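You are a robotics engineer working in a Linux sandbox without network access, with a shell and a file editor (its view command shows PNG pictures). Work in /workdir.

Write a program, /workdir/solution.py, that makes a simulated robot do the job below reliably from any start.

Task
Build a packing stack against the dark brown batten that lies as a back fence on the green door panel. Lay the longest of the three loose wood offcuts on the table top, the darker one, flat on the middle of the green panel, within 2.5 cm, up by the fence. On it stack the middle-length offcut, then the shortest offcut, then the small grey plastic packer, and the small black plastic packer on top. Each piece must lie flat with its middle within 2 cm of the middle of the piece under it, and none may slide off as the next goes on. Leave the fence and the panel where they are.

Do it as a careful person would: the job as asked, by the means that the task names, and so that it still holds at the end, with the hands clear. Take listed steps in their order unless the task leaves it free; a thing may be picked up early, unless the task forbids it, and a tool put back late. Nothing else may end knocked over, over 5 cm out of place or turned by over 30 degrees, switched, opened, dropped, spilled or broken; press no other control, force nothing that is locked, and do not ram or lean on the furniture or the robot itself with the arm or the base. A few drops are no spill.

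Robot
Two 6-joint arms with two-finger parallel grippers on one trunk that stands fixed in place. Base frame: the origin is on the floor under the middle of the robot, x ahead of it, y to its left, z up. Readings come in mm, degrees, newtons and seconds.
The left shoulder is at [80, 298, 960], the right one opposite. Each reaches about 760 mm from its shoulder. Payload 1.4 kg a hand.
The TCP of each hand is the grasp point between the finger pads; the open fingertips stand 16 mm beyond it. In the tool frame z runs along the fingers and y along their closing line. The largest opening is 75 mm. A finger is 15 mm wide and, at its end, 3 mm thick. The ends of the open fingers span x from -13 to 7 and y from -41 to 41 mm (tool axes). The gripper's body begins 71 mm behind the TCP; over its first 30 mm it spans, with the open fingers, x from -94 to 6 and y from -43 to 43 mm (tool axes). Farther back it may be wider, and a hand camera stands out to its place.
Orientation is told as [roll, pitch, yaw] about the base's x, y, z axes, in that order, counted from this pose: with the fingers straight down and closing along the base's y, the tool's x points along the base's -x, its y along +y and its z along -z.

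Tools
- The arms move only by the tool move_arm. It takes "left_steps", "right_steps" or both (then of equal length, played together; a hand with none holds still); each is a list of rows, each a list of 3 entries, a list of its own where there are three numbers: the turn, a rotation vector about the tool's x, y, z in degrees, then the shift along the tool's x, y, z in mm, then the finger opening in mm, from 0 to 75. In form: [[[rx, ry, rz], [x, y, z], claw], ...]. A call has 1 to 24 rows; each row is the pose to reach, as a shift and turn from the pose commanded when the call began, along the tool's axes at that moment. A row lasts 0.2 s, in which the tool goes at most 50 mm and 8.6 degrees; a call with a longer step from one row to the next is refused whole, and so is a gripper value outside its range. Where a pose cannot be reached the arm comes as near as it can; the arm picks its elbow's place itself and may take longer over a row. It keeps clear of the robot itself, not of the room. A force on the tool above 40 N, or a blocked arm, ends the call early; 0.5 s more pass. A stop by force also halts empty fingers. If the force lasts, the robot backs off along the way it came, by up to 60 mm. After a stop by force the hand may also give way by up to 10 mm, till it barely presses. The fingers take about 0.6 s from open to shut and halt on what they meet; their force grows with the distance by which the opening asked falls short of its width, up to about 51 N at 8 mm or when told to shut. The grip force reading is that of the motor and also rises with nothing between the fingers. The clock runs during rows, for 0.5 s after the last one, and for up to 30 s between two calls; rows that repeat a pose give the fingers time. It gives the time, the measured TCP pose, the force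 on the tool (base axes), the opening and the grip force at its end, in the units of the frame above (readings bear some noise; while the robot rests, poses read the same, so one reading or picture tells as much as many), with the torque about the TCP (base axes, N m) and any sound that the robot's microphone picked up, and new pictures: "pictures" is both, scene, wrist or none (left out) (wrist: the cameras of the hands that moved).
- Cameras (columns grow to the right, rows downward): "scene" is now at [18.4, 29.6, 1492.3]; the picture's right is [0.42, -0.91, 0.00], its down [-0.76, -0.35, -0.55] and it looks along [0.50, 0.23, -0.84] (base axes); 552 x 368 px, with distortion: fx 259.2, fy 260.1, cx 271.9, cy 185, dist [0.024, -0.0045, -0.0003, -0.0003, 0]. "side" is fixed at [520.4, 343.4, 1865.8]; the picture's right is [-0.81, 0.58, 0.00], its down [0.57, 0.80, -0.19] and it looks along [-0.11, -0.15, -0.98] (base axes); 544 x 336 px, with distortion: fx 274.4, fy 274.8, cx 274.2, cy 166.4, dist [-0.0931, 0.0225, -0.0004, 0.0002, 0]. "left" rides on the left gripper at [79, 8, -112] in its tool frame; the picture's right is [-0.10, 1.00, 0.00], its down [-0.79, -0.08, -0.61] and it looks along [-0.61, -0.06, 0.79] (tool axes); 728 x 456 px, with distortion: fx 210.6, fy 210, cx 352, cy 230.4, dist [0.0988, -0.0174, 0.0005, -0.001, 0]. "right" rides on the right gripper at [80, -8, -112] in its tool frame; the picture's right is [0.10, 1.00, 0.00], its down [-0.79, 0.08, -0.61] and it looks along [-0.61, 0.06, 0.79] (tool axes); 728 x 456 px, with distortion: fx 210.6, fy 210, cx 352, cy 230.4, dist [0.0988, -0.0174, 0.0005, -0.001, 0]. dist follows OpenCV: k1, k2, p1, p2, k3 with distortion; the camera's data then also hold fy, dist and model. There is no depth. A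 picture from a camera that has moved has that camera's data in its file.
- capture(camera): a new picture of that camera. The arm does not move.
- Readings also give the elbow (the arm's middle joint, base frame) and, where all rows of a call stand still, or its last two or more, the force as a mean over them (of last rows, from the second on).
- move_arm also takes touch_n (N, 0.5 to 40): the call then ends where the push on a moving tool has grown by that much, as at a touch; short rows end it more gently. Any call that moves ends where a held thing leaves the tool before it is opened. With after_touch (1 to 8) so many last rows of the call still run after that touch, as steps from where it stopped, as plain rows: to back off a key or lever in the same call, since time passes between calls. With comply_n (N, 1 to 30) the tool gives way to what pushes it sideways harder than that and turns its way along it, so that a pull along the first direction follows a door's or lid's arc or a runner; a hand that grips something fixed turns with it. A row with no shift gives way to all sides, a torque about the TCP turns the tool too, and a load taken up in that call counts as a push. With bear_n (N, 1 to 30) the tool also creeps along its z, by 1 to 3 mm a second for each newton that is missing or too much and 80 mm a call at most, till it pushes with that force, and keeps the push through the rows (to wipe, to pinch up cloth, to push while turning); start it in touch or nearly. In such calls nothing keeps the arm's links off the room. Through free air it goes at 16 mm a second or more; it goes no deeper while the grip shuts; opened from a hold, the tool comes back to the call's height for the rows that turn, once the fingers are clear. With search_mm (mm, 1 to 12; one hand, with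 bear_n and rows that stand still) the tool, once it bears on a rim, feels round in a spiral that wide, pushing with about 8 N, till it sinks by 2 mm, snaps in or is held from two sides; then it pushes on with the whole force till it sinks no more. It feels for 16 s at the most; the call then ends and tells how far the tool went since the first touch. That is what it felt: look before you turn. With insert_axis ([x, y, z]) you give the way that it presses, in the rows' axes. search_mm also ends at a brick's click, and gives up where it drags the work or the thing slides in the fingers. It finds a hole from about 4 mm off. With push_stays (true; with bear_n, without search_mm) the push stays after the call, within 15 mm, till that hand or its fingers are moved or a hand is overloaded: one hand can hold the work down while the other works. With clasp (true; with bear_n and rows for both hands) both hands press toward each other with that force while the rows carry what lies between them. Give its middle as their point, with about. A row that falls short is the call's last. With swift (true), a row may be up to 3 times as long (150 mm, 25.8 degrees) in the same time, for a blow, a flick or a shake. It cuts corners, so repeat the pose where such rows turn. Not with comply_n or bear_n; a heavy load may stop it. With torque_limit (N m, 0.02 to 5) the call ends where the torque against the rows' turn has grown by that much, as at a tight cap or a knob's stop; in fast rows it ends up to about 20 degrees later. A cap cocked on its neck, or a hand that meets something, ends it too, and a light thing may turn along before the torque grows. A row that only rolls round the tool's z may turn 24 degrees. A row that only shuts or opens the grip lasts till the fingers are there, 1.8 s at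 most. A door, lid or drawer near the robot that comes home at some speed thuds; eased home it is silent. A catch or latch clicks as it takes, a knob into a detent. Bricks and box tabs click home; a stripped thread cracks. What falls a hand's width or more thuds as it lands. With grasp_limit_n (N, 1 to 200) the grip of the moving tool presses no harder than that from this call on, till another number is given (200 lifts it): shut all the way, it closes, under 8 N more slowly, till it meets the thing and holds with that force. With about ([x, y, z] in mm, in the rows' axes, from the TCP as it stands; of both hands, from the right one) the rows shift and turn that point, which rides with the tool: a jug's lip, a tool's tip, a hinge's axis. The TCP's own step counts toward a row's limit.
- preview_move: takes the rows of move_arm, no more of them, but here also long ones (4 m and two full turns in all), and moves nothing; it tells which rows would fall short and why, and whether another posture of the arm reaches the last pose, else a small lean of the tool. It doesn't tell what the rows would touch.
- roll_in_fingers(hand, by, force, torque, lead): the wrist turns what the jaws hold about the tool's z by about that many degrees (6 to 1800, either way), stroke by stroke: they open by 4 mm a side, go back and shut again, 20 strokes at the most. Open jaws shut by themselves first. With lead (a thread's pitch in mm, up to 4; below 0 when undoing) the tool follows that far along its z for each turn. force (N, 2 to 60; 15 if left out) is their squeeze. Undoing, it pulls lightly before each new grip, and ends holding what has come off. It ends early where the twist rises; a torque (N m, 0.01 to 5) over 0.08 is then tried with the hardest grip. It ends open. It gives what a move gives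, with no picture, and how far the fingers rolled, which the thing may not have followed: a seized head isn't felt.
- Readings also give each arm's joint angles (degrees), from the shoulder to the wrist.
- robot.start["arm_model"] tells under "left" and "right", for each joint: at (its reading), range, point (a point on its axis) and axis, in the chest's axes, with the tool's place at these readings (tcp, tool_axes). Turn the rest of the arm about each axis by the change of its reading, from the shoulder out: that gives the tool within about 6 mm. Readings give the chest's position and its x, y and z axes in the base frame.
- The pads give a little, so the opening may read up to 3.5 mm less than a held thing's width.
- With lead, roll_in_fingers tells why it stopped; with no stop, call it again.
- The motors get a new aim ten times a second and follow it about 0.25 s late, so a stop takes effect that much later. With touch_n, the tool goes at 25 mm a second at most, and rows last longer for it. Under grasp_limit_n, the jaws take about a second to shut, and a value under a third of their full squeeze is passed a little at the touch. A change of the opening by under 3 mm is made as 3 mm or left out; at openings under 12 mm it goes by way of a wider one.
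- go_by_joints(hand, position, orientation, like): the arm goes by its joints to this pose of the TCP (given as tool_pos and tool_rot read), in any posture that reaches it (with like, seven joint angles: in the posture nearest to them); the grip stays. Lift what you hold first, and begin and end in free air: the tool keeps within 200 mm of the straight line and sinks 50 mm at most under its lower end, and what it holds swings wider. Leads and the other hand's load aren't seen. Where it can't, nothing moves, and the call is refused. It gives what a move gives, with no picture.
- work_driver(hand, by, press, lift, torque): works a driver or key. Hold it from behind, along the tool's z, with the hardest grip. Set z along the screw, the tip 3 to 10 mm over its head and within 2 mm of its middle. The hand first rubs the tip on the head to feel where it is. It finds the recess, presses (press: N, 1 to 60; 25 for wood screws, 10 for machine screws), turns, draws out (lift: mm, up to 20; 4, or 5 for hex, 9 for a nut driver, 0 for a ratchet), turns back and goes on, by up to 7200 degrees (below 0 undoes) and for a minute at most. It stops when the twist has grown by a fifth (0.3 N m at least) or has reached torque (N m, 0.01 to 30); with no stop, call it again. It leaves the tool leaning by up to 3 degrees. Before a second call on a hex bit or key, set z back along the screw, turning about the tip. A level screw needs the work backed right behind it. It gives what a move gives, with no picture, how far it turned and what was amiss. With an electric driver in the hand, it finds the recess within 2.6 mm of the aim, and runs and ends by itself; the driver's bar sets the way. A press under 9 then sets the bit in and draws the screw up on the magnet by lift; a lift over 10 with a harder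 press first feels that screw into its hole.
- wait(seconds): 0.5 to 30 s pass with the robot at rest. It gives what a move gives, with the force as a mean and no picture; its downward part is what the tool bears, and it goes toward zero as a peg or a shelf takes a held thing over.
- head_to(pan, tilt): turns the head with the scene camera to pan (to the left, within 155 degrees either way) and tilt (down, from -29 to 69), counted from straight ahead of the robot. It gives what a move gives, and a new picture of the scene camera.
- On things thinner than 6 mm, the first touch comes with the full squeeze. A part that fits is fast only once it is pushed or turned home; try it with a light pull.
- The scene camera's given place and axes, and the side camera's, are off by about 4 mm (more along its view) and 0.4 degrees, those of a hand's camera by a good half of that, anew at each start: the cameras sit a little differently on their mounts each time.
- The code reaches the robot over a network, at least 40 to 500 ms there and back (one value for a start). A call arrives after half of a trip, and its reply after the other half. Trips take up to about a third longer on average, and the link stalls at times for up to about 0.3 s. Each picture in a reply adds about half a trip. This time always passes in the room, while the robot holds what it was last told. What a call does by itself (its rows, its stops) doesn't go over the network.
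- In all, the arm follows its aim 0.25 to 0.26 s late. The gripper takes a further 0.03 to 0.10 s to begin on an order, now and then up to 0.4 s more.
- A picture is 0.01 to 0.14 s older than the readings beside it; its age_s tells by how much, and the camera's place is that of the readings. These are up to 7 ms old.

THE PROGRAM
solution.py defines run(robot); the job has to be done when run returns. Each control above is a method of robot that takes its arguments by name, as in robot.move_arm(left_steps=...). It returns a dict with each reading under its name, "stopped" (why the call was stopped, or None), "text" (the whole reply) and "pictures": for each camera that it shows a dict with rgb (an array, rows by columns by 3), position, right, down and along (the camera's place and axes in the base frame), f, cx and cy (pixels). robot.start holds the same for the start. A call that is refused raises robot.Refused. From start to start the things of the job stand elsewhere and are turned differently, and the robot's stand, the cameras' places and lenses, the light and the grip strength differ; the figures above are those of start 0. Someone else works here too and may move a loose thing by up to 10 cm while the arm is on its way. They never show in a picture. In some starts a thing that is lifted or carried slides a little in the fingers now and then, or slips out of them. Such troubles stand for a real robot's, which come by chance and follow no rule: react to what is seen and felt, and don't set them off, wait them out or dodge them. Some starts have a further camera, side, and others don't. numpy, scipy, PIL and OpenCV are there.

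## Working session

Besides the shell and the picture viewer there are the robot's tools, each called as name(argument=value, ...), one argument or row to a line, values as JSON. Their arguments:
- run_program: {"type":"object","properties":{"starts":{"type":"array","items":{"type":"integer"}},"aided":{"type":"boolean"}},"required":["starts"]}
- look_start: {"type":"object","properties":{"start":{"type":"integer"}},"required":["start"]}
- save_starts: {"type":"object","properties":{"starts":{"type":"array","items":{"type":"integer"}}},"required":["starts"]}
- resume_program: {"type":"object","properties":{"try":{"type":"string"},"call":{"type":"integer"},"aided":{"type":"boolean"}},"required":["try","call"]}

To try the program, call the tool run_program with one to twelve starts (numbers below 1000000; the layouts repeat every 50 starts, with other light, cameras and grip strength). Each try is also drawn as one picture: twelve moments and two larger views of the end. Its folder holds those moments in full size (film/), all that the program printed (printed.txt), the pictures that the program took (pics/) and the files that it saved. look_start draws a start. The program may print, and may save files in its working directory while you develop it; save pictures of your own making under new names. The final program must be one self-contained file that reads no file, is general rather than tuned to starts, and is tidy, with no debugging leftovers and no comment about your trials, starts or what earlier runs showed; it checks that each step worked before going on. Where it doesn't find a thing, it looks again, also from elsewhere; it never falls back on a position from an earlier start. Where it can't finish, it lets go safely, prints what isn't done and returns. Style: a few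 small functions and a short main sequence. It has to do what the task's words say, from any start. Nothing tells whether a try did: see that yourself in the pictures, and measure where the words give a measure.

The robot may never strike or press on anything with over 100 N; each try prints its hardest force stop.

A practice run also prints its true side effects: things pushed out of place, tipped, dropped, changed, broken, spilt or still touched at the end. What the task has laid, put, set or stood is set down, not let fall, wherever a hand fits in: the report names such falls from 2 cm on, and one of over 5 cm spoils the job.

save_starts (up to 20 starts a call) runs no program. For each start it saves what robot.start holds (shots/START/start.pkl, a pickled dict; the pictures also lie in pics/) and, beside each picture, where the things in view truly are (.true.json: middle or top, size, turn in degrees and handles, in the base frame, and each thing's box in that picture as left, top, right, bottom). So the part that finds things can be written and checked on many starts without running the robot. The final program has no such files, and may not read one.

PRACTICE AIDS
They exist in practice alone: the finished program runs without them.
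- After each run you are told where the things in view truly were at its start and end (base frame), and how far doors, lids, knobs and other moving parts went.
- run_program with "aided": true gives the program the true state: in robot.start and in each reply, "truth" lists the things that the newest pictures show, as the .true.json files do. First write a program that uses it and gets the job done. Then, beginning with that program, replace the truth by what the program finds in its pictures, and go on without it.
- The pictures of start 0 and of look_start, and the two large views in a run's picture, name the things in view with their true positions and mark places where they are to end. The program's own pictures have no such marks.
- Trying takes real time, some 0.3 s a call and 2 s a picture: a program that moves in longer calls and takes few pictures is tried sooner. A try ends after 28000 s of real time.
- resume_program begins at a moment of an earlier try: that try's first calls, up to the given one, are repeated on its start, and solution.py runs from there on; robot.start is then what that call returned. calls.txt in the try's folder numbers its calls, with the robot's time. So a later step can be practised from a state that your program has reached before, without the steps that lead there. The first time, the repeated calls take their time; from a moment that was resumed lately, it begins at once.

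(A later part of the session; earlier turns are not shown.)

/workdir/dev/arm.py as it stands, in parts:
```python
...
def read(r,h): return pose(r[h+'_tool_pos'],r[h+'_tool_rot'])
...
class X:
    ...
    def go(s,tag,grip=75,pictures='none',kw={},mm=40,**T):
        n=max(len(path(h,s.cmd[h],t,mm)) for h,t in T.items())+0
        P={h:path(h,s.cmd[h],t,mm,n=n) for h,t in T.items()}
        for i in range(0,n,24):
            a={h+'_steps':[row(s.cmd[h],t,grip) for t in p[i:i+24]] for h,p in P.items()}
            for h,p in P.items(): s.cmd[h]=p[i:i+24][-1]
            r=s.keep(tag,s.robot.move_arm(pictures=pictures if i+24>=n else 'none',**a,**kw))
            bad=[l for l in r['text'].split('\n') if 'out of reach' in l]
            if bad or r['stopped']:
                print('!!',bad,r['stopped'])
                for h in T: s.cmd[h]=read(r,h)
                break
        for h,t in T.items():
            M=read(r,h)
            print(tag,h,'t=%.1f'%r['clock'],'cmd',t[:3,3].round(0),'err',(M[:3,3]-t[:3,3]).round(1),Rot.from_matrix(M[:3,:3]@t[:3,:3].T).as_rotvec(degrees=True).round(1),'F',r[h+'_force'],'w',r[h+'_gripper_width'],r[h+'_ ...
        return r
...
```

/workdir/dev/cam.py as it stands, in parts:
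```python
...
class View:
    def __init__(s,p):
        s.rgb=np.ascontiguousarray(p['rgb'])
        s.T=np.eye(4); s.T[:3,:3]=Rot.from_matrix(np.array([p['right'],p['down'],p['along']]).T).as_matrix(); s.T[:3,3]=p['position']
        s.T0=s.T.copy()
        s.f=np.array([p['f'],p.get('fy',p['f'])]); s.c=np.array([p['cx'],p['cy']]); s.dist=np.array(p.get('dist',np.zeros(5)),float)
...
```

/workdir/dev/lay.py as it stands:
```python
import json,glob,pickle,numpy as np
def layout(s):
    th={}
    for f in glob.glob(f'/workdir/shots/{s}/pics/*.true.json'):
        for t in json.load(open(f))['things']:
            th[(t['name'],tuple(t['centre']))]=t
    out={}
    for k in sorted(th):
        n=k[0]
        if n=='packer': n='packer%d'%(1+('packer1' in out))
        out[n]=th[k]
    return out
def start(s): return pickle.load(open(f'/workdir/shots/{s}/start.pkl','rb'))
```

run_program(
  starts=[1,2,5,10,13,20,23,31],
)

```text
start 1: the program ran to its end; ended at 9 s after 5 calls; force stops 0; side effects: none; picture: runs/005_start1/film.png
truly, at the start (base frame, mm): oak offcut middle [290.0, 153.0, 809.0], turned -90.0 degrees; small door middle [440.0, -118.0, 808.0], turned -90.0 degrees; plywood offcut middle [486.0, 233.0, 809.0], turned -90.0 degrees; pine offcut middle [345.0, -357.0, 809.0], turned -90.0 degrees; packer middle [573.0, -410.0, 805.0], turned -90.0 degrees; packer middle [587.0, -245.0, 805.0], turned -90.0 degrees; second old screw head middle [501.0, -218.0, 851.0], turned to -0.0 degrees (shut 0.0, open 360.0); first old screw head middle [501.0, -18.0, 851.0], turned to -0.0 degrees (shut 0.0, open 360.0); old batten middle [501.0, -118.0, 833.0], turned -90.0 degrees; sanding block middle [350.0, -578.0, 815.0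], turned -160.0 degrees; pot of worktop oil middle [650.0, -50.0, 833.0], turned -90.0 degrees
truly, at the end (base frame, mm): oak offcut middle [290.0, 153.0, 809.0], turned -90.0 degrees; small door middle [440.0, -118.0, 808.0], turned -90.0 degrees; plywood offcut middle [486.0, 233.0, 809.0], turned -90.0 degrees; pine offcut middle [345.0, -357.0, 809.0], turned -90.0 degrees; packer middle [573.0, -410.0, 805.0], turned -90.0 degrees; packer middle [587.0, -245.0, 805.0], turned -90.0 degrees; second old screw head middle [501.0, -218.0, 851.0], turned to -0.0 degrees (shut 0.0, open 360.0); old batten middle [501.0, -118.0, 833.0], turned -90.0 degrees; first old screw head middle [501.0, -18.0, 851.0], turned to -0.0 degrees (shut 0.0, open 360.0); paint pot middle [680.0, 170.0, 833.0], turned -90.0 degrees; pot of worktop oil middle [650.0, -50.0, 833.0], turned -90.0 degrees; tin of enamel middle [810.0, 280.0, 862.0], turned -104.0 degrees; tin of sealer middle [810.0, -310.0, 862.0], turned -69.0 degrees; tin of oil middle [810.0, -185.0, 862.0], turned -110.0 degrees; sanding block middle [350.0, -578.0, 815.0], turned -160.0 degrees; tin of primer middle [810.0, 405.0, 862.0], turned -78.0 degrees
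truly, parts that move: second old screw head turns from 0 (shut) to 360 (open) degrees: -0 at the start, -0 to -0 on the way, -0 at the end; first old screw head turns from 0 (shut) to 360 (open) degrees: -0 at the start, -0 to -0 on the way, -0 at the end

start 2: the program ran to its end; ended at 10 s after 5 calls; force stops 0; side effects: none; picture: runs/005_start2/film.png
truly, at the start (base frame, mm): oak offcut middle [465.0, 282.0, 809.0], turned -90.0 degrees; small door middle [375.0, -93.0, 808.0], turned 2.0 degrees; plywood offcut middle [531.0, 255.0, 809.0], turned -90.0 degrees; pine offcut middle [308.0, -324.0, 809.0], turned -90.0 degrees; packer middle [405.0, -380.0, 805.0], turned -90.0 degrees; packer middle [663.0, -319.0, 805.0], turned -90.0 degrees; first old screw head middle [273.0, -36.0, 851.0], turned to -0.0 degrees (shut 0.0, open 360.0); old batten middle [373.0, -32.0, 833.0], turned 2.0 degrees; second old screw head middle [473.0, -29.0, 851.0], turned to -0.0 degrees (shut 0.0, open 360.0); sanding block middle [350.0, -562.0, 815.0], turned -160.0 degrees; pot of worktop oil middle [650.0, -50.0, 833.0], turned -90.0 degrees
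truly, at the end (base frame, mm): oak offcut middle [465.0, 282.0, 809.0], turned -90.0 degrees; small door middle [375.0, -93.0, 808.0], turned 2.0 degrees; plywood offcut middle [531.0, 255.0, 809.0], turned -90.0 degrees; pine offcut middle [308.0, -324.0, 809.0], turned -90.0 degrees; packer middle [405.0, -380.0, 805.0], turned -90.0 degrees; packer middle [663.0, -319.0, 805.0], turned -90.0 degrees; second old screw head middle [473.0, -29.0, 851.0], turned to -0.0 degrees (shut 0.0, open 360.0); paint pot middle [680.0, 170.0, 833.0], turned -90.0 degrees; old batten middle [373.0, -32.0, 833.0], turned 2.0 degrees; pot of worktop oil middle [650.0, -50.0, 833.0], turned -90.0 degrees; tin of enamel middle [810.0, 280.0, 862.0], turned -104.0 degrees; tin of sealer middle [810.0, -310.0, 862.0], turned -69.0 degrees; tin of oil middle [810.0, -185.0, 862.0], turned -110.0 degrees; sanding block middle [350.0, -562.0, 815.0], turned -160.0 degrees; tin of primer middle [810.0, 405.0, 862.0], turned -78.0 degrees; tin of wax middle [810.0, -435.0, 862.0], turned -87.0 degrees
truly, parts that move: first old screw head turns from 0 (shut) to 360 (open) degrees: -0 at the start, -0 to -0 on the way, -0 at the end; second old screw head turns from 0 (shut) to 360 (open) degrees: -0 at the start, -0 to -0 on the way, -0 at the end

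start 5: the program ran to its end; ended at 8 s after 5 calls; force stops 0; side effects: none; picture: runs/005_start5/film.png
truly, at the start (base frame, mm): oak offcut middle [365.0, 178.0, 809.0], turned -90.0 degrees; small door middle [406.0, -99.0, 808.0], turned -161.0 degrees; plywood offcut middle [567.0, 214.0, 809.0], turned -90.0 degrees; pine offcut middle [436.0, -382.0, 809.0], turned -90.0 degrees; packer middle [543.0, -347.0, 805.0], turned -90.0 degrees; packer middle [646.0, -260.0, 805.0], turned -90.0 degrees; second old screw head middle [331.0, -189.0, 851.0], turned to 0.0 degrees (shut 0.0, open 360.0); old batten middle [426.0, -157.0, 833.0], turned -161.0 degrees; sanding block middle [400.0, -539.0, 815.0], turned -160.0 degrees
truly, at the end (base frame, mm): oak offcut middle [365.0, 178.0, 809.0], turned -90.0 degrees; small door middle [406.0, -99.0, 808.0], turned -161.0 degrees; plywood offcut middle [567.0, 214.0, 809.0], turned -90.0 degrees; pine offcut middle [436.0, -382.0, 809.0], turned -90.0 degrees; packer middle [543.0, -347.0, 805.0], turned -90.0 degrees; packer middle [646.0, -260.0, 805.0], turned -90.0 degrees; old batten middle [426.0, -157.0, 833.0], turned -161.0 degrees; first old screw head middle [520.0, -124.0, 851.0], turned to 0.0 degrees (shut 0.0, open 360.0); paint pot middle [730.0, 170.0, 833.0], turned -90.0 degrees; sanding block middle [400.0, -539.0, 815.0], turned -160.0 degrees; pot of worktop oil middle [700.0, -50.0, 833.0], turned -90.0 degrees; tin of enamel middle [860.0, 280.0, 862.0], turned -104.0 degrees; tin of sealer middle [860.0, -310.0, 862.0], turned -69.0 degrees; tin of oil middle [860.0, -185.0, 862.0], turned -110.0 degrees
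truly, parts that move: second old screw head turns from 0 (shut) to 360 (open) degrees: 0 at the start, 0 to 0 on the way, 0 at the end; first old screw head turns from 0 (shut) to 360 (open) degrees: 0 at the start, 0 to 0 on the way, 0 at the end

start 10: the program ran to its end; ended at 9 s after 5 calls; force stops 0; side effects: none; picture: runs/005_start10/film.png
truly, at the start (base frame, mm): oak offcut middle [419.0, 310.0, 809.0], turned -90.0 degrees; small door middle [397.0, 6.0, 808.0], turned -106.0 degrees; plywood offcut middle [474.0, 304.0, 809.0], turned -90.0 degrees; pine offcut middle [381.0, -269.0, 809.0], turned -90.0 degrees; packer middle [542.0, -328.0, 805.0], turned -90.0 degrees; packer middle [477.0, -216.0, 805.0], turned -90.0 degrees; second old screw head middle [429.0, -107.0, 851.0], turned to 0.0 degrees (shut 0.0, open 360.0); first old screw head middle [483.0, 86.0, 851.0], turned to 0.0 degrees (shut 0.0, open 360.0); old batten middle [456.0, -10.0, 833.0], turned -106.0 degrees; sanding block middle [400.0, -429.0, 815.0], turned -160.0 degrees
truly, at the end (base frame, mm): oak offcut middle [419.0, 310.0, 809.0], turned -90.0 degrees; small door middle [397.0, 6.0, 808.0], turned -106.0 degrees; plywood offcut middle [474.0, 304.0, 809.0], turned -90.0 degrees; pine offcut middle [381.0, -269.0, 809.0], turned -90.0 degrees; packer middle [542.0, -328.0, 805.0], turned -90.0 degrees; packer middle [477.0, -216.0, 805.0], turned -90.0 degrees; second old screw head middle [429.0, -107.0, 851.0], turned to 0.0 degrees (shut 0.0, open 360.0); first old screw head middle [483.0, 86.0, 851.0], turned to 0.0 degrees (shut 0.0, open 360.0); sanding block middle [400.0, -429.0, 815.0], turned -160.0 degrees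; old batten middle [456.0, -10.0, 833.0], turned -106.0 degrees; paint pot middle [730.0, 170.0, 833.0], turned -90.0 degrees; pot of worktop oil middle [700.0, -50.0, 833.0], turned -90.0 degrees; tin of enamel middle [860.0, 280.0, 862.0], turned -104.0 degrees; tin of sealer middle [860.0, -310.0, 862.0], turned -69.0 degrees; tin of oil middle [860.0, -185.0, 862.0], turned -110.0 degrees
truly, parts that move: second old screw head turns from 0 (shut) to 360 (open) degrees: 0 at the start, 0 to 0 on the way, 0 at the end; first old screw head turns from 0 (shut) to 360 (open) degrees: 0 at the start, 0 to 0 on the way, 0 at the end

start 13: the program ran to its end; ended at 9 s after 5 calls; force stops 0; side effects: none; picture: runs/005_start13/film.png
truly, at the start (base frame, mm): oak offcut middle [257.0, 443.0, 809.0], turned -90.0 degrees; small door middle [367.0, 87.0, 808.0], turned 5.0 degrees; plywood offcut middle [453.0, 374.0, 809.0], turned -90.0 degrees; pine offcut middle [252.0, -97.0, 809.0], turned -90.0 degrees; packer middle [348.0, -245.0, 805.0], turned -90.0 degrees; packer middle [599.0, -261.0, 805.0], turned -90.0 degrees; first old screw head middle [262.0, 140.0, 851.0], turned to -0.0 degrees (shut 0.0, open 360.0); old batten middle [362.0, 148.0, 833.0], turned 5.0 degrees; second old screw head middle [462.0, 156.0, 851.0], turned to -0.0 degrees (shut 0.0, open 360.0); paint pot middle [630.0, 170.0, 833.0], turned -90.0 degrees; pot of worktop oil middle [600.0, -50.0, 833.0], turned -90.0 degrees; sanding block middle [300.0, -424.0, 815.0], turned -160.0 degrees
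truly, at the end (base frame, mm): oak offcut middle [257.0, 443.0, 809.0], turned -90.0 degrees; small door middle [367.0, 87.0, 808.0], turned 5.0 degrees; plywood offcut middle [453.0, 374.0, 809.0], turned -90.0 degrees; pine offcut middle [252.0, -97.0, 809.0], turned -90.0 degrees; packer middle [348.0, -245.0, 805.0], turned -90.0 degrees; packer middle [599.0, -261.0, 805.0], turned -90.0 degrees; second old screw head middle [462.0, 156.0, 851.0], turned to -0.0 degrees (shut 0.0, open 360.0); old batten middle [362.0, 148.0, 833.0], turned 5.0 degrees; paint pot middle [630.0, 170.0, 833.0], turned -90.0 degrees; pot of worktop oil middle [600.0, -50.0, 833.0], turned -90.0 degrees; sanding block middle [300.0, -424.0, 815.0], turned -160.0 degrees; tin of enamel middle [760.0, 280.0, 862.0], turned -104.0 degrees; tin of sealer middle [760.0, -310.0, 862.0], turned -69.0 degrees; tin of oil middle [760.0, -185.0, 862.0], turned -110.0 degrees; tin of primer middle [760.0, 405.0, 862.0], turned -78.0 degrees; tin of wax middle [760.0, -435.0, 862.0], turned -87.0 degrees
truly, parts that move: first old screw head turns from 0 (shut) to 360 (open) degrees: -0 at the start, -0 to -0 on the way, -0 at the end; second old screw head turns from 0 (shut) to 360 (open) degrees: -0 at the start, -0 to -0 on the way, -0 at the end

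start 20: the program ran to its end; ended at 10 s after 5 calls; force stops 0; side effects: none; picture: runs/005_start20/film.png
truly, at the start (base frame, mm): oak offcut middle [455.0, 305.0, 809.0], turned -90.0 degrees; small door middle [473.0, -49.0, 808.0], turned 109.0 degrees; plywood offcut middle [530.0, 236.0, 809.0], turned -90.0 degrees; pine offcut middle [364.0, -331.0, 809.0], turned -90.0 degrees; packer middle [686.0, -257.0, 805.0], turned -90.0 degrees; packer middle [780.0, -256.0, 805.0], turned -90.0 degrees; first old screw head middle [449.0, -164.0, 851.0], turned to 0.0 degrees (shut 0.0, open 360.0); old batten middle [415.0, -69.0, 833.0], turned 109.0 degrees; second old screw head middle [382.0, 25.0, 851.0], turned to 0.0 degrees (shut 0.0, open 360.0)
truly, at the end (base frame, mm): oak offcut middle [455.0, 305.0, 809.0], turned -90.0 degrees; small door middle [473.0, -49.0, 808.0], turned 109.0 degrees; plywood offcut middle [530.0, 236.0, 809.0], turned -90.0 degrees; pine offcut middle [364.0, -331.0, 809.0], turned -90.0 degrees; packer middle [686.0, -257.0, 805.0], turned -90.0 degrees; packer middle [780.0, -256.0, 805.0], turned -90.0 degrees; first old screw head middle [449.0, -164.0, 851.0], turned to 0.0 degrees (shut 0.0, open 360.0); old batten middle [415.0, -69.0, 833.0], turned 109.0 degrees; second old screw head middle [382.0, 25.0, 851.0], turned to 0.0 degrees (shut 0.0, open 360.0); sanding block middle [499.0, -510.0, 815.0], turned -160.0 degrees; paint pot middle [780.0, 170.0, 833.0], turned -90.0 degrees; pot of worktop oil middle [750.0, -50.0, 833.0], turned -90.0 degrees
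truly, parts that move: first old screw head turns from 0 (shut) to 360 (open) degrees: 0 at the start, 0 to 0 on the way, 0 at the end; second old screw head turns from 0 (shut) to 360 (open) degrees: 0 at the start, 0 to 0 on the way, 0 at the end

start 23: the program ran to its end; ended at 9 s after 5 calls; force stops 0; side effects: none; picture: runs/005_start23/film.png
truly, at the start (base frame, mm): oak offcut middle [345.0, 168.0, 809.0], turned -90.0 degrees; small door middle [441.0, -127.0, 808.0], turned -40.0 degrees; plywood offcut middle [560.0, 172.0, 809.0], turned -90.0 degrees; pine offcut middle [298.0, -374.0, 809.0], turned -90.0 degrees; packer middle [548.0, -359.0, 805.0], turned -90.0 degrees; packer middle [506.0, -476.0, 805.0], turned -90.0 degrees; first old screw head middle [404.0, -16.0, 851.0], turned to -0.0 degrees (shut 0.0, open 360.0); old batten middle [480.0, -80.0, 833.0], turned -40.0 degrees; sanding block middle [400.0, -574.0, 815.0], turned -160.0 degrees
truly, at the end (base frame, mm): oak offcut middle [345.0, 168.0, 809.0], turned -90.0 degrees; small door middle [441.0, -127.0, 808.0], turned -40.0 degrees; plywood offcut middle [560.0, 172.0, 809.0], turned -90.0 degrees; pine offcut middle [298.0, -374.0, 809.0], turned -90.0 degrees; packer middle [548.0, -359.0, 805.0], turned -90.0 degrees; packer middle [506.0, -476.0, 805.0], turned -90.0 degrees; second old screw head middle [557.0, -145.0, 851.0], turned to -0.0 degrees (shut 0.0, open 360.0); old batten middle [480.0, -80.0, 833.0], turned -40.0 degrees; first old screw head middle [404.0, -16.0, 851.0], turned to -0.0 degrees (shut 0.0, open 360.0); paint pot middle [730.0, 170.0, 833.0], turned -90.0 degrees; pot of worktop oil middle [700.0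, -50.0, 833.0], turned -90.0 degrees; sanding block middle [400.0, -574.0, 815.0], turned -160.0 degrees; tin of enamel middle [860.0, 280.0, 862.0], turned -104.0 degrees; tin of sealer middle [860.0, -310.0, 862.0], turned -69.0 degrees; tin of oil middle [860.0, -185.0, 862.0], turned -110.0 degrees
truly, parts that move: first old screw head turns from 0 (shut) to 360 (open) degrees: -0 at the start, -0 to -0 on the way, -0 at the end; second old screw head turns from 0 (shut) to 360 (open) degrees: -0 at the start, -0 to -0 on the way, -0 at the end

start 31: the program ran to its end; ended at 9 s after 5 calls; force stops 0; side effects: none; picture: runs/005_start31/film.png
truly, at the start (base frame, mm): oak offcut middle [452.0, 386.0, 809.0], turned -90.0 degrees; small door middle [409.0, 22.0, 808.0], turned -29.0 degrees; plywood offcut middle [586.0, 358.0, 809.0], turned -90.0 degrees; pine offcut middle [300.0, -217.0, 809.0], turned -90.0 degrees; packer middle [492.0, -363.0, 805.0], turned -90.0 degrees; packer middle [577.0, -342.0, 805.0], turned -90.0 degrees; old batten middle [439.0, 75.0, 833.0], turned -29.0 degrees; first old screw head middle [351.0, 124.0, 851.0], turned to -0.0 degrees (shut 0.0, open 360.0); sanding block middle [400.0, -465.0, 815.0], turned -160.0 degrees; pot of worktop oil middle [700.0, -50.0, 833.0], turned -90.0 degrees
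truly, at the end (base frame, mm): oak offcut middle [452.0, 386.0, 809.0], turned -90.0 degrees; small door middle [409.0, 22.0, 808.0], turned -29.0 degrees; plywood offcut middle [586.0, 358.0, 809.0], turned -90.0 degrees; pine offcut middle [300.0, -217.0, 809.0], turned -90.0 degrees; packer middle [492.0, -363.0, 805.0], turned -90.0 degrees; packer middle [577.0, -342.0, 805.0], turned -90.0 degrees; old batten middle [439.0, 75.0, 833.0], turned -29.0 degrees; second old screw head middle [526.0, 27.0, 851.0], turned to -0.0 degrees (shut 0.0, open 360.0); sanding block middle [400.0, -465.0, 815.0], turned -160.0 degrees; paint pot middle [730.0, 170.0, 833.0], turned -90.0 degrees; pot of worktop oil middle [700.0, -50.0, 833.0], turned -90.0 degrees; tin of enamel middle [860.0, 280.0, 862.0], turned -104.0 degrees; tin of sealer middle [860.0, -310.0, 862.0], turned -69.0 degrees; tin of oil middle [860.0, -185.0, 862.0], turned -110.0 degrees
truly, parts that move: first old screw head turns from 0 (shut) to 360 (open) degrees: -0 at the start, -0 to -0 on the way, -0 at the end; second old screw head turns from 0 (shut) to 360 (open) degrees: -0 at the start, -0 to -0 on the way, -0 at the end
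```

```bash
cd /workdir/dev; cat > see.py <<'E'
import cv2
import numpy as np
from scipy.ndimage import map_coordinates
from scipy.spatial.transform import Rotation as Rot

TABLE = 800.0
PANEL, FENCE, FENCE_Y = (296, 176, 16), (300, 42, 35), 61
SIZES = {"long offcut": (200, 42, 19), "middle offcut": (170, 42, 19), "short offcut": (140, 42, 19),
         "grey packer": (74, 36, 10), "black packer": (74, 36, 10)}
RES = 2.0
RNG = np.random.default_rng(0)


def frame(shift=(0, 0, 0), turn=(0, 0, 0)):
    """A rigid transform from a shift (mm) and a rotation vector (degrees); both may be arrays of them."""
    shift, turn = np.broadcast_arrays(np.asarray(shift, float), np.asarray(turn, float))
    T = np.zeros(shift.shape[:-1] + (4, 4))
    T[..., :3, :3] = Rot.from_rotvec(turn.reshape(-1, 3), degrees=True).as_matrix().reshape(shift.shape + (3,))
    T[..., :3, 3], T[..., 3, 3] = shift, 1
    return T


def apply(T, points):
    return np.asarray(points, float) @ np.swapaxes(T[..., :3, :3], -1, -2) + (T[..., None, :3, 3] if T.ndim > 2 else T[:3, 3])


def heading(T):
    return np.degrees(np.arctan2(T[1, 0], T[0, 0]))


inv = np.linalg.inv


def climb(score, spread, n=240, rounds=10):
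    """Maximise a vectorised score around zero by the cross-entropy method."""
    mean, cov = np.zeros(len(spread)), np.diag(np.square(spread, dtype=float))
    best = mean
    for _ in range(rounds):
        x = RNG.multivariate_normal(mean, cov, n)
        x[0] = best
        s = score(x)
        elite = x[np.argsort(-s)[:n // 12]]
        best, step, mean = elite[0], elite - mean, elite.mean(0)
        cov = 0.25 * cov + 0.52 * np.cov(elite.T) + 0.23 * step.T @ step / len(elite)
    return best, s.max()


class View:
    def __init__(self, picture):
        self.T = frame(picture["position"])
        self.T[:3, :3] = Rot.from_matrix(np.transpose([picture[k] for k in ("right", "down", "along")])).as_matrix()
        self.f = np.array([picture["f"], picture.get("fy", picture["f"])])
        self.c = np.array([picture["cx"], picture["cy"]])
        self.dist = np.array(picture.get("dist", np.zeros(5)), float)
        self.rgb = np.ascontiguousarray(picture["rgb"])
        self.log = np.log(cv2.GaussianBlur(self.rgb.astype(np.float32), (0, 0), 0.7) + 12)
        self.clear = np.ones(self.rgb.shape[:2], np.float32)

    def project(self, points):
        q = (points - self.T[:3, 3]) @ self.T[:3, :3]
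        x, y = (q[..., k] / np.maximum(q[..., 2], 1e-3) for k in (0, 1))
        r = np.minimum(x * x + y * y, 3.5)
        k1, k2, p1, p2, k3 = self.dist
        g = 1 + r * (k1 + r * (k2 + r * k3))
        uv = np.stack([x * g + 2 * p1 * x * y + p2 * (r + 2 * x * x), y * g + p1 * (r + 2 * y * y) + 2 * p2 * x * y], -1)
        return np.where(r[..., None] < 3.5, uv * self.f + self.c, -99).astype(np.float32)

    def at(self, image, uv):
        """The image's values at an array of pixel places."""
        flat = uv.reshape(-1, uv.shape[-2], 2)
        return cv2.remap(image, flat, None, cv2.INTER_LINEAR).reshape(uv.shape[:-1] + image.shape[2:])

    def top_down(self, lo, hi, z=TABLE):
        """The plane at height z seen from above (rows along x), and where the view shows it."""
        x, y = np.meshgrid(np.arange(lo[0], hi[0], RES), np.arange(lo[1], hi[1], RES), indexing="ij")
        points = np.stack([x, y, np.full_like(x, z)], -1)
        uv = self.project(points)
        steep = np.linalg.norm(points - self.T[:3, 3], axis=-1) < 3 * (self.T[2, 3] - z)
        return self.at(self.log, uv), (self.at(self.clear, uv) > 0.99) & steep


def hull_mask(view, points, image, grow=3):
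    uv = view.project(points).reshape(-1, 2)
    uv = uv[uv[:, 0] != -99]
    if len(uv) > 2:
        hull = cv2.convexHull(np.rint(uv).astype(np.int32))
        cv2.fillConvexPoly(image, hull, 0)
        cv2.polylines(image, [hull], True, 0, 2 * grow)


def outline(size, count=24):
    """Points along the twelve edges of a box: (edge, point, xyz)."""
    corners = np.array([[a, b, c] for a in (-.5, .5) for b in (-.5, .5) for c in (-.5, .5)]) * size
    pairs = [(i, j) for i in range(8) for j in range(i) if i ^ j in (1, 2, 4)]
    t = np.linspace(0.04, 0.96, count)[:, None]
    return np.array([corners[i] + t * (corners[j] - corners[i]) for i, j in pairs])


def hidden(points, eye, boxes):
    """Which points have one of the boxes, given as (pose, size), between them and the eye."""
    out = np.zeros(points.shape[:-1], bool)
    for T, size in boxes:
        a, e, half = apply(inv(T), points), apply(inv(T), eye), np.array(size) / 2 - 0.3
        near, far = np.sort([(half - a) / (e - a + 1e-9), (-half - a) / (e - a + 1e-9)], axis=0)
        out |= np.maximum(near.max(-1), 0) < np.minimum(far.min(-1), 1)
    return out


def edge_score(view, edges, weight):
    """Strength of the picture's steps across projected edges (candidate, edge, point, xyz), edge by edge."""
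    uv = view.project(edges)
    along = uv[..., -1:, :] - uv[..., :1, :]
    along = np.gradient(uv, axis=-2)
    normal = along[..., ::-1] * np.float32([1, -1]) / (np.linalg.norm(along, axis=-1, keepdims=True) + 1e-6)
    step = (view.at(view.log, uv + normal) - view.at(view.log, uv - normal)) * weight[..., None]
    parts = step.reshape(step.shape[:-2] + (2, -1, 3)).sum(-2)
    count = weight.reshape(len(weight), 2, -1).sum(-1)
    size = np.linalg.norm(parts, axis=-1) / (count + 1)
    return (np.log1p(size / 0.06) * count).sum(-1) / (weight.sum(-1) + 1e-6)


def fit(views, T, parts, spread, others=(), axes=(0, 1, 5), n=240):
    """Move a thing made of boxes along the given axes of its frame till its edges lie on the pictures' edges."""
    model = np.concatenate([apply(P, outline(size)) for P, size in parts])
    terms = []
    for view in views:
        points = apply(T, model)
        uv = view.project(points)
        seen = (view.at(view.clear, uv) > 0.99) & ~hidden(points, view.T[:3, 3], [(T @ P, s) for P, s in parts] + list(others))
        length = np.linalg.norm(np.diff(uv, axis=1), axis=-1) * (seen[:, 1:] & seen[:, :-1])
        keep = (seen.sum(1) > 5) & (length.sum(1) > 4)
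        if keep.any():
            terms.append((view, model[keep], seen[keep].astype(np.float32), np.sqrt(length.sum(1)[keep])))
    if not terms:
        return T, 0.0

    def poses(x):
        step = np.zeros((len(x), 6))
        step[:, axes] = x
        return T @ frame(step[:, :3], step[:, 3:])

    def score(x):
        total = sum(edge_score(view, apply(poses(x), edges.reshape(-1, 3)).reshape((len(x),) + edges.shape), seen) @ w
                    for view, edges, seen, w in terms)
        return total / sum(t[3].sum() for t in terms) - 0.002 * ((x / spread) ** 2).sum(1)

    x, top = climb(score, spread, n)
    return poses(x[None])[0], top


PANEL_PARTS = [(frame(), PANEL), (frame([0, FENCE_Y, (PANEL[2] + FENCE[2]) / 2]), FENCE)]


def find_panel(view):
    lo, hi = np.array([130.0, -700]), np.array([1000.0, 700])
    image, _ = view.top_down(lo, hi, TABLE + PANEL[2])
    green = cv2.blur(image[..., 1] - image[..., 0], (3, 3))
    green = cv2.morphologyEx(np.uint8(green > max(np.sort(green.ravel())[-3000] - 0.12, -0.08)), cv2.MORPH_OPEN, np.ones((9, 9)))
    _, labels, stats, _ = cv2.connectedComponentsWithStats(green)
    if len(stats) < 2:
        return None
    middle, sides, angle = cv2.minAreaRect(np.float32(np.argwhere(labels == 1 + stats[1:, 4].argmax()) * RES + lo))
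    angle += 90 * (sides[0] < sides[1])
    guesses = [frame([*middle, TABLE + PANEL[2] / 2], [0, 0, angle + turn]) @ frame([0, (PANEL[1] - min(sides)) / 2, 0]) for turn in (0, 180)]
    top = np.array([[x, FENCE_Y, PANEL[2] / 2 + FENCE[2]] for x in range(-130, 131, 10)])
    T = min(guesses, key=lambda G: np.median(view.at(view.log, view.project(apply(G, top)[None])).mean(-1)))
    for spread in ([5, 5, 2], [2, 2, 1]):
        T, score = fit([view], T, PANEL_PARTS, spread)
    return T, score


def find_bench(view, panel):
    """The bench top's bounds: the run of wood colour around the panel."""
    lo, hi = np.array([100.0, -900]), np.array([1200.0, 900])
    image, shown = view.top_down(lo, hi)
    warm = np.where(shown & (image.mean(-1) > 3.9), image[..., 0] - image[..., 2], 0)
    i, j = ((panel[:2, 3] - lo) / RES).astype(int)
    wood = np.percentile(warm[i:i + 100, j - 150:j + 150], 70)
    def run(profile, k):
        edge = np.flatnonzero(np.r_[True, profile[1:-1] < wood - 0.17, True])
        return edge[edge < k].max() + 1, edge[edge > k].min()
    rows = run(np.percentile(warm[:, j - 200:j + 200], 65, axis=1), i)
    cols = run(np.percentile(warm[rows[0]:rows[0] + 280], 70, axis=0), j)
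    return lo + RES * np.array([rows[0], cols[0]]), lo + RES * np.array([rows[1], cols[1]]), wood
E
cat > t_see.py <<'E'
from see import *; import pickle,sys,glob
from lay import layout
np.set_printoptions(precision=1,suppress=True,linewidth=200)
def load(run): 
    L=pickle.load(open(run+'/log.pkl','rb')); return [(t,c,p,r) for t,r in L for c,p in r['pictures'].items()]
RUNS=sorted(glob.glob('/workdir/runs/00[45]_start*'))
if __name__=='__main__':
  for run in RUNS:
    s=int(run.split('start')[-1]);tr=layout(s)
    head=View([p for t,c,p,r in load(run) if t=='head'][-1])
    T,sc=find_panel(head); d=tr['small door']
    print(s,T[:3,3]-d['centre'],'%.1f'%((heading(T)-d['yaw']+180)%360-180),'%.2f'%sc,find_bench(head,T))
E
time python3 t_see.py
```

```text
0 [-4.3 -1.8  0. ] 0.2 2.05 (array([ 330., -630.]), array([972., 624.]), np.float32(0.4622915))
19 [10.6  5.   0. ] 0.5 1.86 (array([ 494., -722.]), array([1048.,  544.]), np.float32(0.49034277))
3 [ 3.7 -0.2  0. ] 0.4 1.79 (array([ 334., -580.]), array([988., 678.]), np.float32(0.5331244))
8 [ 5.4 -3.9  0. ] -0.0 1.88 (array([ 182., -660.]), array([944., 622.]), np.float32(0.44238538))
1 [10.5 -3.9  0. ] 0.1 2.07 (array([ 242., -666.]), array([904., 632.]), np.float32(0.4375976))
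10 [-2.2  5.   0. ] 0.7 2.30 (array([ 282., -640.]), array([930., 636.]), np.float32(0.41521567))
13 [1.6 4.9 0. ] 0.1 1.58 (array([ 182., -646.]), array([838., 642.]), np.float32(0.34473333))
2 [ 9.4 -5.8  0. ] 0.5 2.04 (array([ 184., -100.]), array([900., -98.]), np.float32(0.37203282))
20 [5.8 2.4 0. ] 0.8 1.85 (array([ 334., -652.]), array([1000.,  644.]), np.float32(0.3944365))
23 [ 5.4 -0.3  0. ] 0.5 2.00 (array([ 288., -648.]), array([938., 626.]), np.float32(0.43614525))
31 [-9.1 -2.1  0. ] 0.3 1.79 (array([ 274., -646.]), array([912., 620.]), np.float32(0.40685695))
5 [10.7 -1.2  0. ] 0.3 2.30 (array([ 290., -658.]), array([ 954., -100.]), np.float32(0.4550496))
real	0m4.526s
user	0m4.256s
sys	0m0.443s
```

```bash
cd /workdir/dev; python3 - <<'E'
from t_see import *
import warnings; warnings.simplefilter('ignore')
img=np.full((12*70,1500,3),255,np.uint8)
for k,run in enumerate(RUNS):
    head=View([p for t,c,p,r in load(run) if t=='head'][-1])
    panel,sc=find_panel(head)
    hull_mask(head,np.concatenate([apply(panel@P,outline(s)) for P,s in PANEL_PARTS]),head.clear)
    lo, hi = np.array([100.0, -900]), np.array([1200.0, 900])
    image, shown = head.top_down(lo, hi)
    warm = np.where(shown, image[..., 0] - image[..., 2], np.nan)
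    i, j = ((panel[:2, 3] - lo) / RES).astype(int)
    wood=np.nanmedian(warm[i-20:i+100,j-200:j+200])
    a=np.nan_to_num(np.nanmedian(warm[:,j-220:j+220],1))/wood; b=np.nan_to_num(np.nanmedian(warm[i-20:i+130],0))/wood
    for p,x0 in ((a,0),(b,580)):
        cv2.polylines(img,[np.int32(np.c_[np.arange(len(p))+x0,k*70+68-p*50])],False,(0,0,0))
    cv2.line(img,(0,k*70+68-40),(1500,k*70+68-40),(0,0,255)); cv2.putText(img,run[-7:],(480,k*70+20),0,.4,(255,0,0))
cv2.imwrite('/workdir/v/a.png',img)
E
```

```text
(no output)
```

View /workdir/v/a.png

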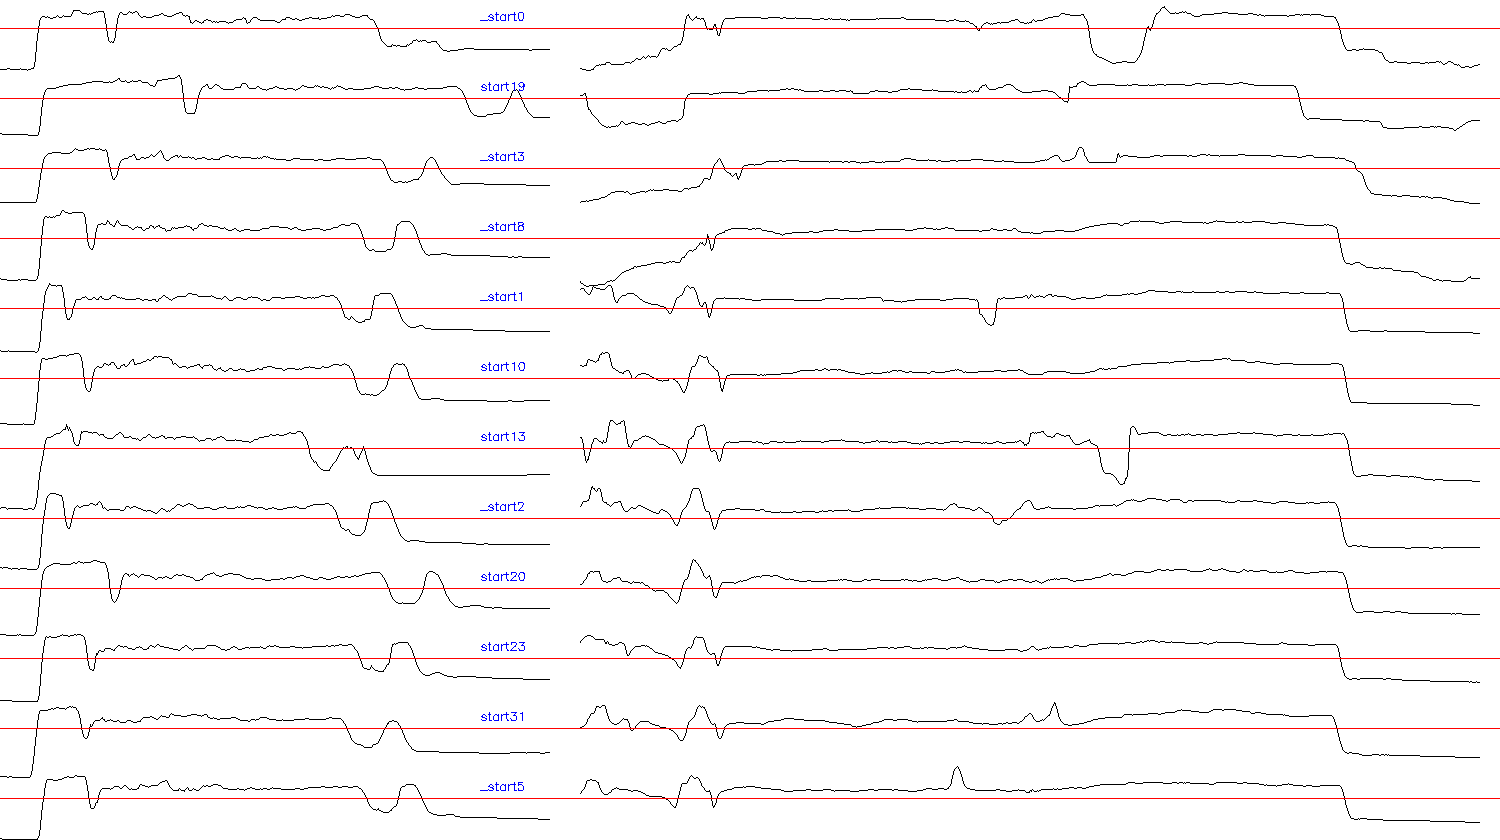

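```bash
cd /workdir/dev; python3 - <<'E'
from see import *; from lay import *; from arm import read
ims=[]
for h in ('left','right'):
    A=np.median([start(s)['pictures'][h]['rgb'] for s in range(35)],axis=0).astype(np.uint8)
    d=start(3); v=View(d['pictures'][h]); T=read(d,h)
    print(h,(inv(T)@v.T).round(3))
    k=2.4; im=cv2.resize(np.uint8(255*(A[170:400,160:560,::-1]/255)**0.6),None,fx=k,fy=k,interpolation=cv2.INTER_CUBIC)
    for sg in (1,-1):
        for p in ([7,37.5,16],[-13,37.5,16],[-3,39,16],[0,37.5,0],[6,43,-71],[7,37.5,-30],[7,60,-67]):
            uv=v.project(apply(T,[np.array(p)*[1,sg,1]]))[0]
            cv2.circle(im,tuple(np.int32(((uv-[160,170]+.5)*k-.5)*16)),30,(0,0,255),-1,cv2.LINE_AA,4)
    ims.append(im)
cv2.imwrite('/workdir/v/a.png',np.vstack(ims))
E
```

```text
left [[-9.90000e-02 -7.87000e-01 -6.09000e-01  7.90210e+01]
 [ 9.95000e-01 -7.70000e-02 -6.10000e-02  7.82900e+00]
 [ 1.00000e-03 -6.12000e-01  7.91000e-01 -1.12439e+02]
 [ 0.00000e+00  0.00000e+00  0.00000e+00  1.00000e+00]]
right [[ 9.70000e-02 -7.86000e-01 -6.10000e-01  8.03960e+01]
 [ 9.95000e-01  7.70000e-02  6.00000e-02 -7.51800e+00]
 [-0.00000e+00 -6.13000e-01  7.90000e-01 -1.12015e+02]
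 [ 0.00000e+00  0.00000e+00  0.00000e+00  1.00000e+00]]
```

View /workdir/v/a.png

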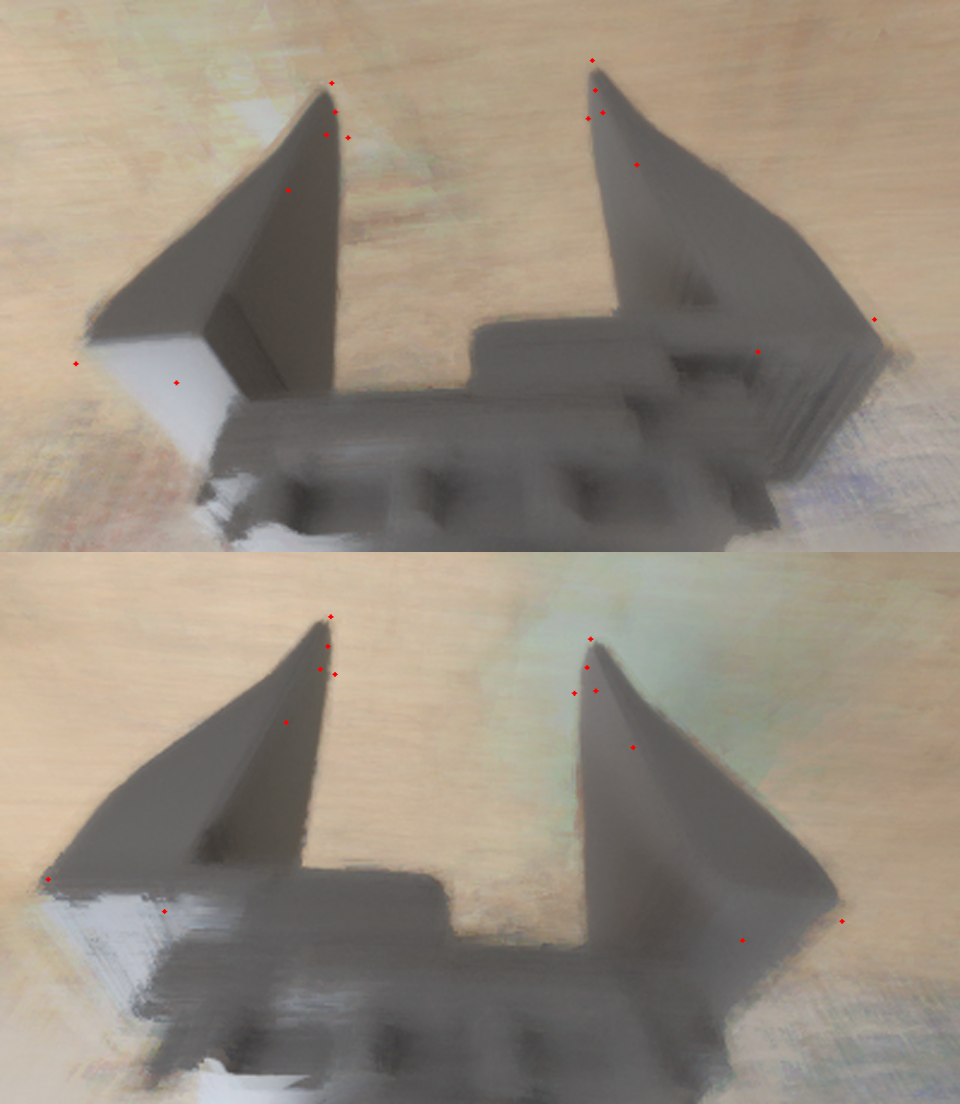

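```bash
cd /workdir/dev; python3 - <<'E'
from see import *; from lay import *; from arm import read
np.set_printoptions(precision=1,suppress=True,linewidth=200)
for h in ('left','right'):
    A=np.median([start(s)['pictures'][h]['rgb'] for s in range(35)],axis=0).mean(-1)
    Ms=[inv(read(start(s),h))@View(start(s)['pictures'][h]).T for s in range(35)]
    M=np.mean(Ms,0); print(h,M[:3,3],np.std(Ms,0)[:3,3],[start(s)[h+'_gripper_width'] for s in range(8)])
    p=start(3)['pictures'][h]; K=np.array([[p['f'],0,p['cx']],[0,p['fy'],p['cy']],[0,0,1]])
    def back(u,v,axis,val):
        x=cv2.undistortPoints(np.array([[[u,v]]],float),K,p['dist'])[0,0]; d=M[:3,:3]@[*x,1]
        return M[:3,3]+d*(val-M[axis,3])/d[axis]
    for sg,u0 in ((-1,297),(1,408)):
        top=np.argmax((A[185:230,u0-8:u0+8]<105).any(1))+185
        inner=[];outer=[]
        for v in (4,12,20,30,45,60):
            row=A[top+v]; dark=np.flatnonzero(row[u0-80:u0+80]<100)+u0-80
            g=np.abs(np.gradient(row))
            def sub(k):
                w=g[k-3:k+4]**2; return (w*np.arange(k-3,k+4)).sum()/w.sum()
            a,b=sub(dark.min()),sub(dark.max())
            i,o=(b,a) if sg<0 else (a,b)
            inner.append(back(i,top+v,1,37.5*sg)); outer.append(back(o,top+v,0,4))
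        print(sg,top,'inner',*inner); print('   outer',*outer)
E
```

```text
left [  79.4    7.8 -112.5] [0.2 0.2 0.2] [75.0, 74.9, 74.9, 74.9, 75.0, 74.9, 74.9, 75.0]
-1 205 inner [  5.  -37.5  13.2] [ -1.9 -37.5  13.5] [ -6.8 -37.5  10.4] [-182.4  -37.5  214.7] [-19.6 -37.5  -2.3] [-69.7 -37.5  29.7]
   outer [  4.  -43.9  15.8] [  4.  -44.6   5.8] [  4.  -45.5  -3.2] [  4.  -48.2 -13. ] [  4.  -54.2 -25.4] [  4.  -57.7 -36.1]
1 196 inner [ 2.8 37.5 16.8] [-4.  37.5 17.3] [-9.8 37.5 15.6] [-15.2  37.5  10.6] [ 231.6   37.5 -292.4] [ 313.8   37.5 -351.2]
   outer [ 4.  77.3  7.1] [ 4.  79.7 -2.9] [ 4.  45.4 -6.1] [  4.   48.4 -16.6] [  4.   56.4 -30.3] [  4.   58.7 -41.1]
right [  79.9   -8.  -111.9] [0.8 0.7 0.1] [75.0, 74.9, 74.9, 74.9, 75.0, 74.9, 74.9, 75.0]
-1 198 inner [  4.3 -37.5  12.8] [ -1.8 -37.5  12.5] [ -5.5 -37.5   8. ] [-10.6 -37.5   3.3] [-16.7 -37.5  -5.2] [-22.7 -37.5 -13.2]
   outer [  4.  -43.5  12.3] [  4.  -45.3   1.9] [  4.  -47.3  -7.3] [  4.  -51.1 -17.6] [  4.  -56.4 -30.7] [  4.  -60.8 -41.5]
1 207 inner [ 1.8 37.5 17. ] [-6.2 37.5 18.4] [-10.1  37.5  13.6] [-15.5  37.5   8.5] [-22.3  37.5  -0.4] [-30.2  37.5  -7.6]
   outer [ 4.  43.2 14.4] [ 4.  92.3 11.2] [ 4.  87.7  1.4] [ 4.  81.1 -9.6] [  4.   68.3 -24.3] [  4.   60.  -36.2]
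```

```bash
cd /workdir/dev; python3 - <<'E'
import re
s=open('see.py').read()
a=s.index('def fit(views');b=s.index('PANEL_PARTS')
s=s[:a]+'''def align(views, T, model, spread, solids=(), axes=(0, 1, 5)):
    """Move a set of edges along the given axes of its frame till they lie on the pictures' edges."""
    terms = []
    for view in views:
        points = apply(T, model)
        uv = view.project(points)
        seen = (view.at(view.clear, uv) > 0.99) & ~hidden(points, view.T[:3, 3], solids)
        length = (np.linalg.norm(np.diff(uv, axis=1), axis=-1) * (seen[:, 1:] & seen[:, :-1])).sum(1)
        keep = (seen.sum(1) > 5) & (length > 4)
        if keep.any():
            terms.append((view, model[keep], np.float32(seen[keep]), np.sqrt(length[keep])))
    if not terms:
        return T, 0.0

    def poses(x):
        step = np.zeros((len(x), 6))
        step[:, axes] = x
        return T @ frame(step[:, :3], step[:, 3:])

    def score(x):
        P = poses(x)
        total = sum(edge_score(view, apply(P, edges.reshape(-1, 3)).reshape((len(x),) + edges.shape), seen) @ weight
                    for view, edges, seen, weight in terms)
        return total / sum(term[3].sum() for term in terms) - 0.002 * ((x / spread) ** 2).sum(1)

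    x, top = climb(score, spread)
    return poses(x[None])[0], top


def fit(views, T, parts, spread, others=(), axes=(0, 1, 5)):
    """Fit a thing made of boxes to the pictures, first roughly, then finely. Gives its pose and a score."""
    model = np.concatenate([apply(P, outline(size)) for P, size in parts])
    for scale in (1.0, 0.3):
        T, score = align(views, T, model, scale * np.array(spread), [(T @ P, s) for P, s in parts] + list(others), axes)
    return T, score


'''+s[b:]
s=s.replace('''    for spread in ([5, 5, 2], [2, 2, 1]):
        T, score = fit([view], T, PANEL_PARTS, spread)
    return T, score''','''    return fit([view], T, PANEL_PARTS, [5, 5, 2])''').replace("    along = uv[..., -1:, :] - uv[..., :1, :]\n","")
open('see.py','w').write(s)
E
cat > t_mount.py <<'E'
from see import *; from lay import *; from arm import read
np.set_printoptions(precision=2,suppress=True,linewidth=200)
SEG=np.array([[(-6,37.5,13),(-25,37.5,-9)],[(4,43.3,13),(4,45.7,-3)],[(4,46.5,-6),(4,56,-30)]],float)
def model(SEG): return np.array([np.linspace(a*[1,s,1],b*[1,s,1],24) for s in (1,-1) for a,b in SEG])
out={}
for h in ('left','right'):
    R=[]
    for s in range(35):
        d=start(s); v=View(d['pictures'][h]); T=read(d,h); v.T=inv(T)@v.T
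        G,sc=align([v],frame(),model(SEG),[2.5,2.5,2.5],axes=(0,1,2))
        R.append([*(v.T[:3,3]-G[:3,3]),*v.T[:3,3],sc])
    R=np.array(R); print(h,R.mean(0),R.std(0)); print(R[[0,3,8,19,1,2,20,32]])
E
python3 t_mount.py
```

```text
left [  80.35    8.44 -110.73   79.44    7.83 -112.52    2.64] [1.73 1.3  2.07 0.22 0.21 0.19 0.18]
[[  78.86    9.96 -110.91   79.39    7.81 -112.48    2.81]
 [  78.34    7.52 -108.06   79.02    7.83 -112.44    2.5 ]
 [  81.19    8.26 -111.4    79.14    7.91 -112.73    2.74]
 [  79.12    6.42 -108.42   79.9     7.74 -112.5     2.49]
 [  82.27    7.86 -113.     79.85    7.92 -112.1     2.87]
 [  84.49    9.31 -115.1    79.38    8.18 -112.6     2.52]
 [  80.13    6.63 -107.     79.6     7.58 -112.58    2.55]
 [  79.84    8.72 -107.22   79.44    7.69 -112.69    2.73]]
right [  80.05   -7.59 -110.42   79.88   -8.04 -111.91    2.61] [1.78 1.3  2.7  0.79 0.66 0.14 0.21]
[[  82.28   -8.42 -108.42   80.72   -7.05 -112.03    2.9 ]
 [  80.17   -8.6  -111.99   80.4    -7.52 -112.02    2.68]
 [  80.88   -8.55 -111.27   80.5    -8.62 -111.82    2.85]
 [  75.6    -7.8  -106.03   78.8    -8.02 -111.91    2.32]
 [  79.83   -9.47 -110.11   80.07   -8.19 -111.93    2.28]
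 [  79.01   -5.86 -109.07   79.9    -8.92 -111.93    2.78]
 [  82.64   -8.39 -112.74   79.79   -6.77 -112.05    2.67]
 [  80.74   -6.09 -111.2    78.38   -6.92 -111.86    2.82]]
```

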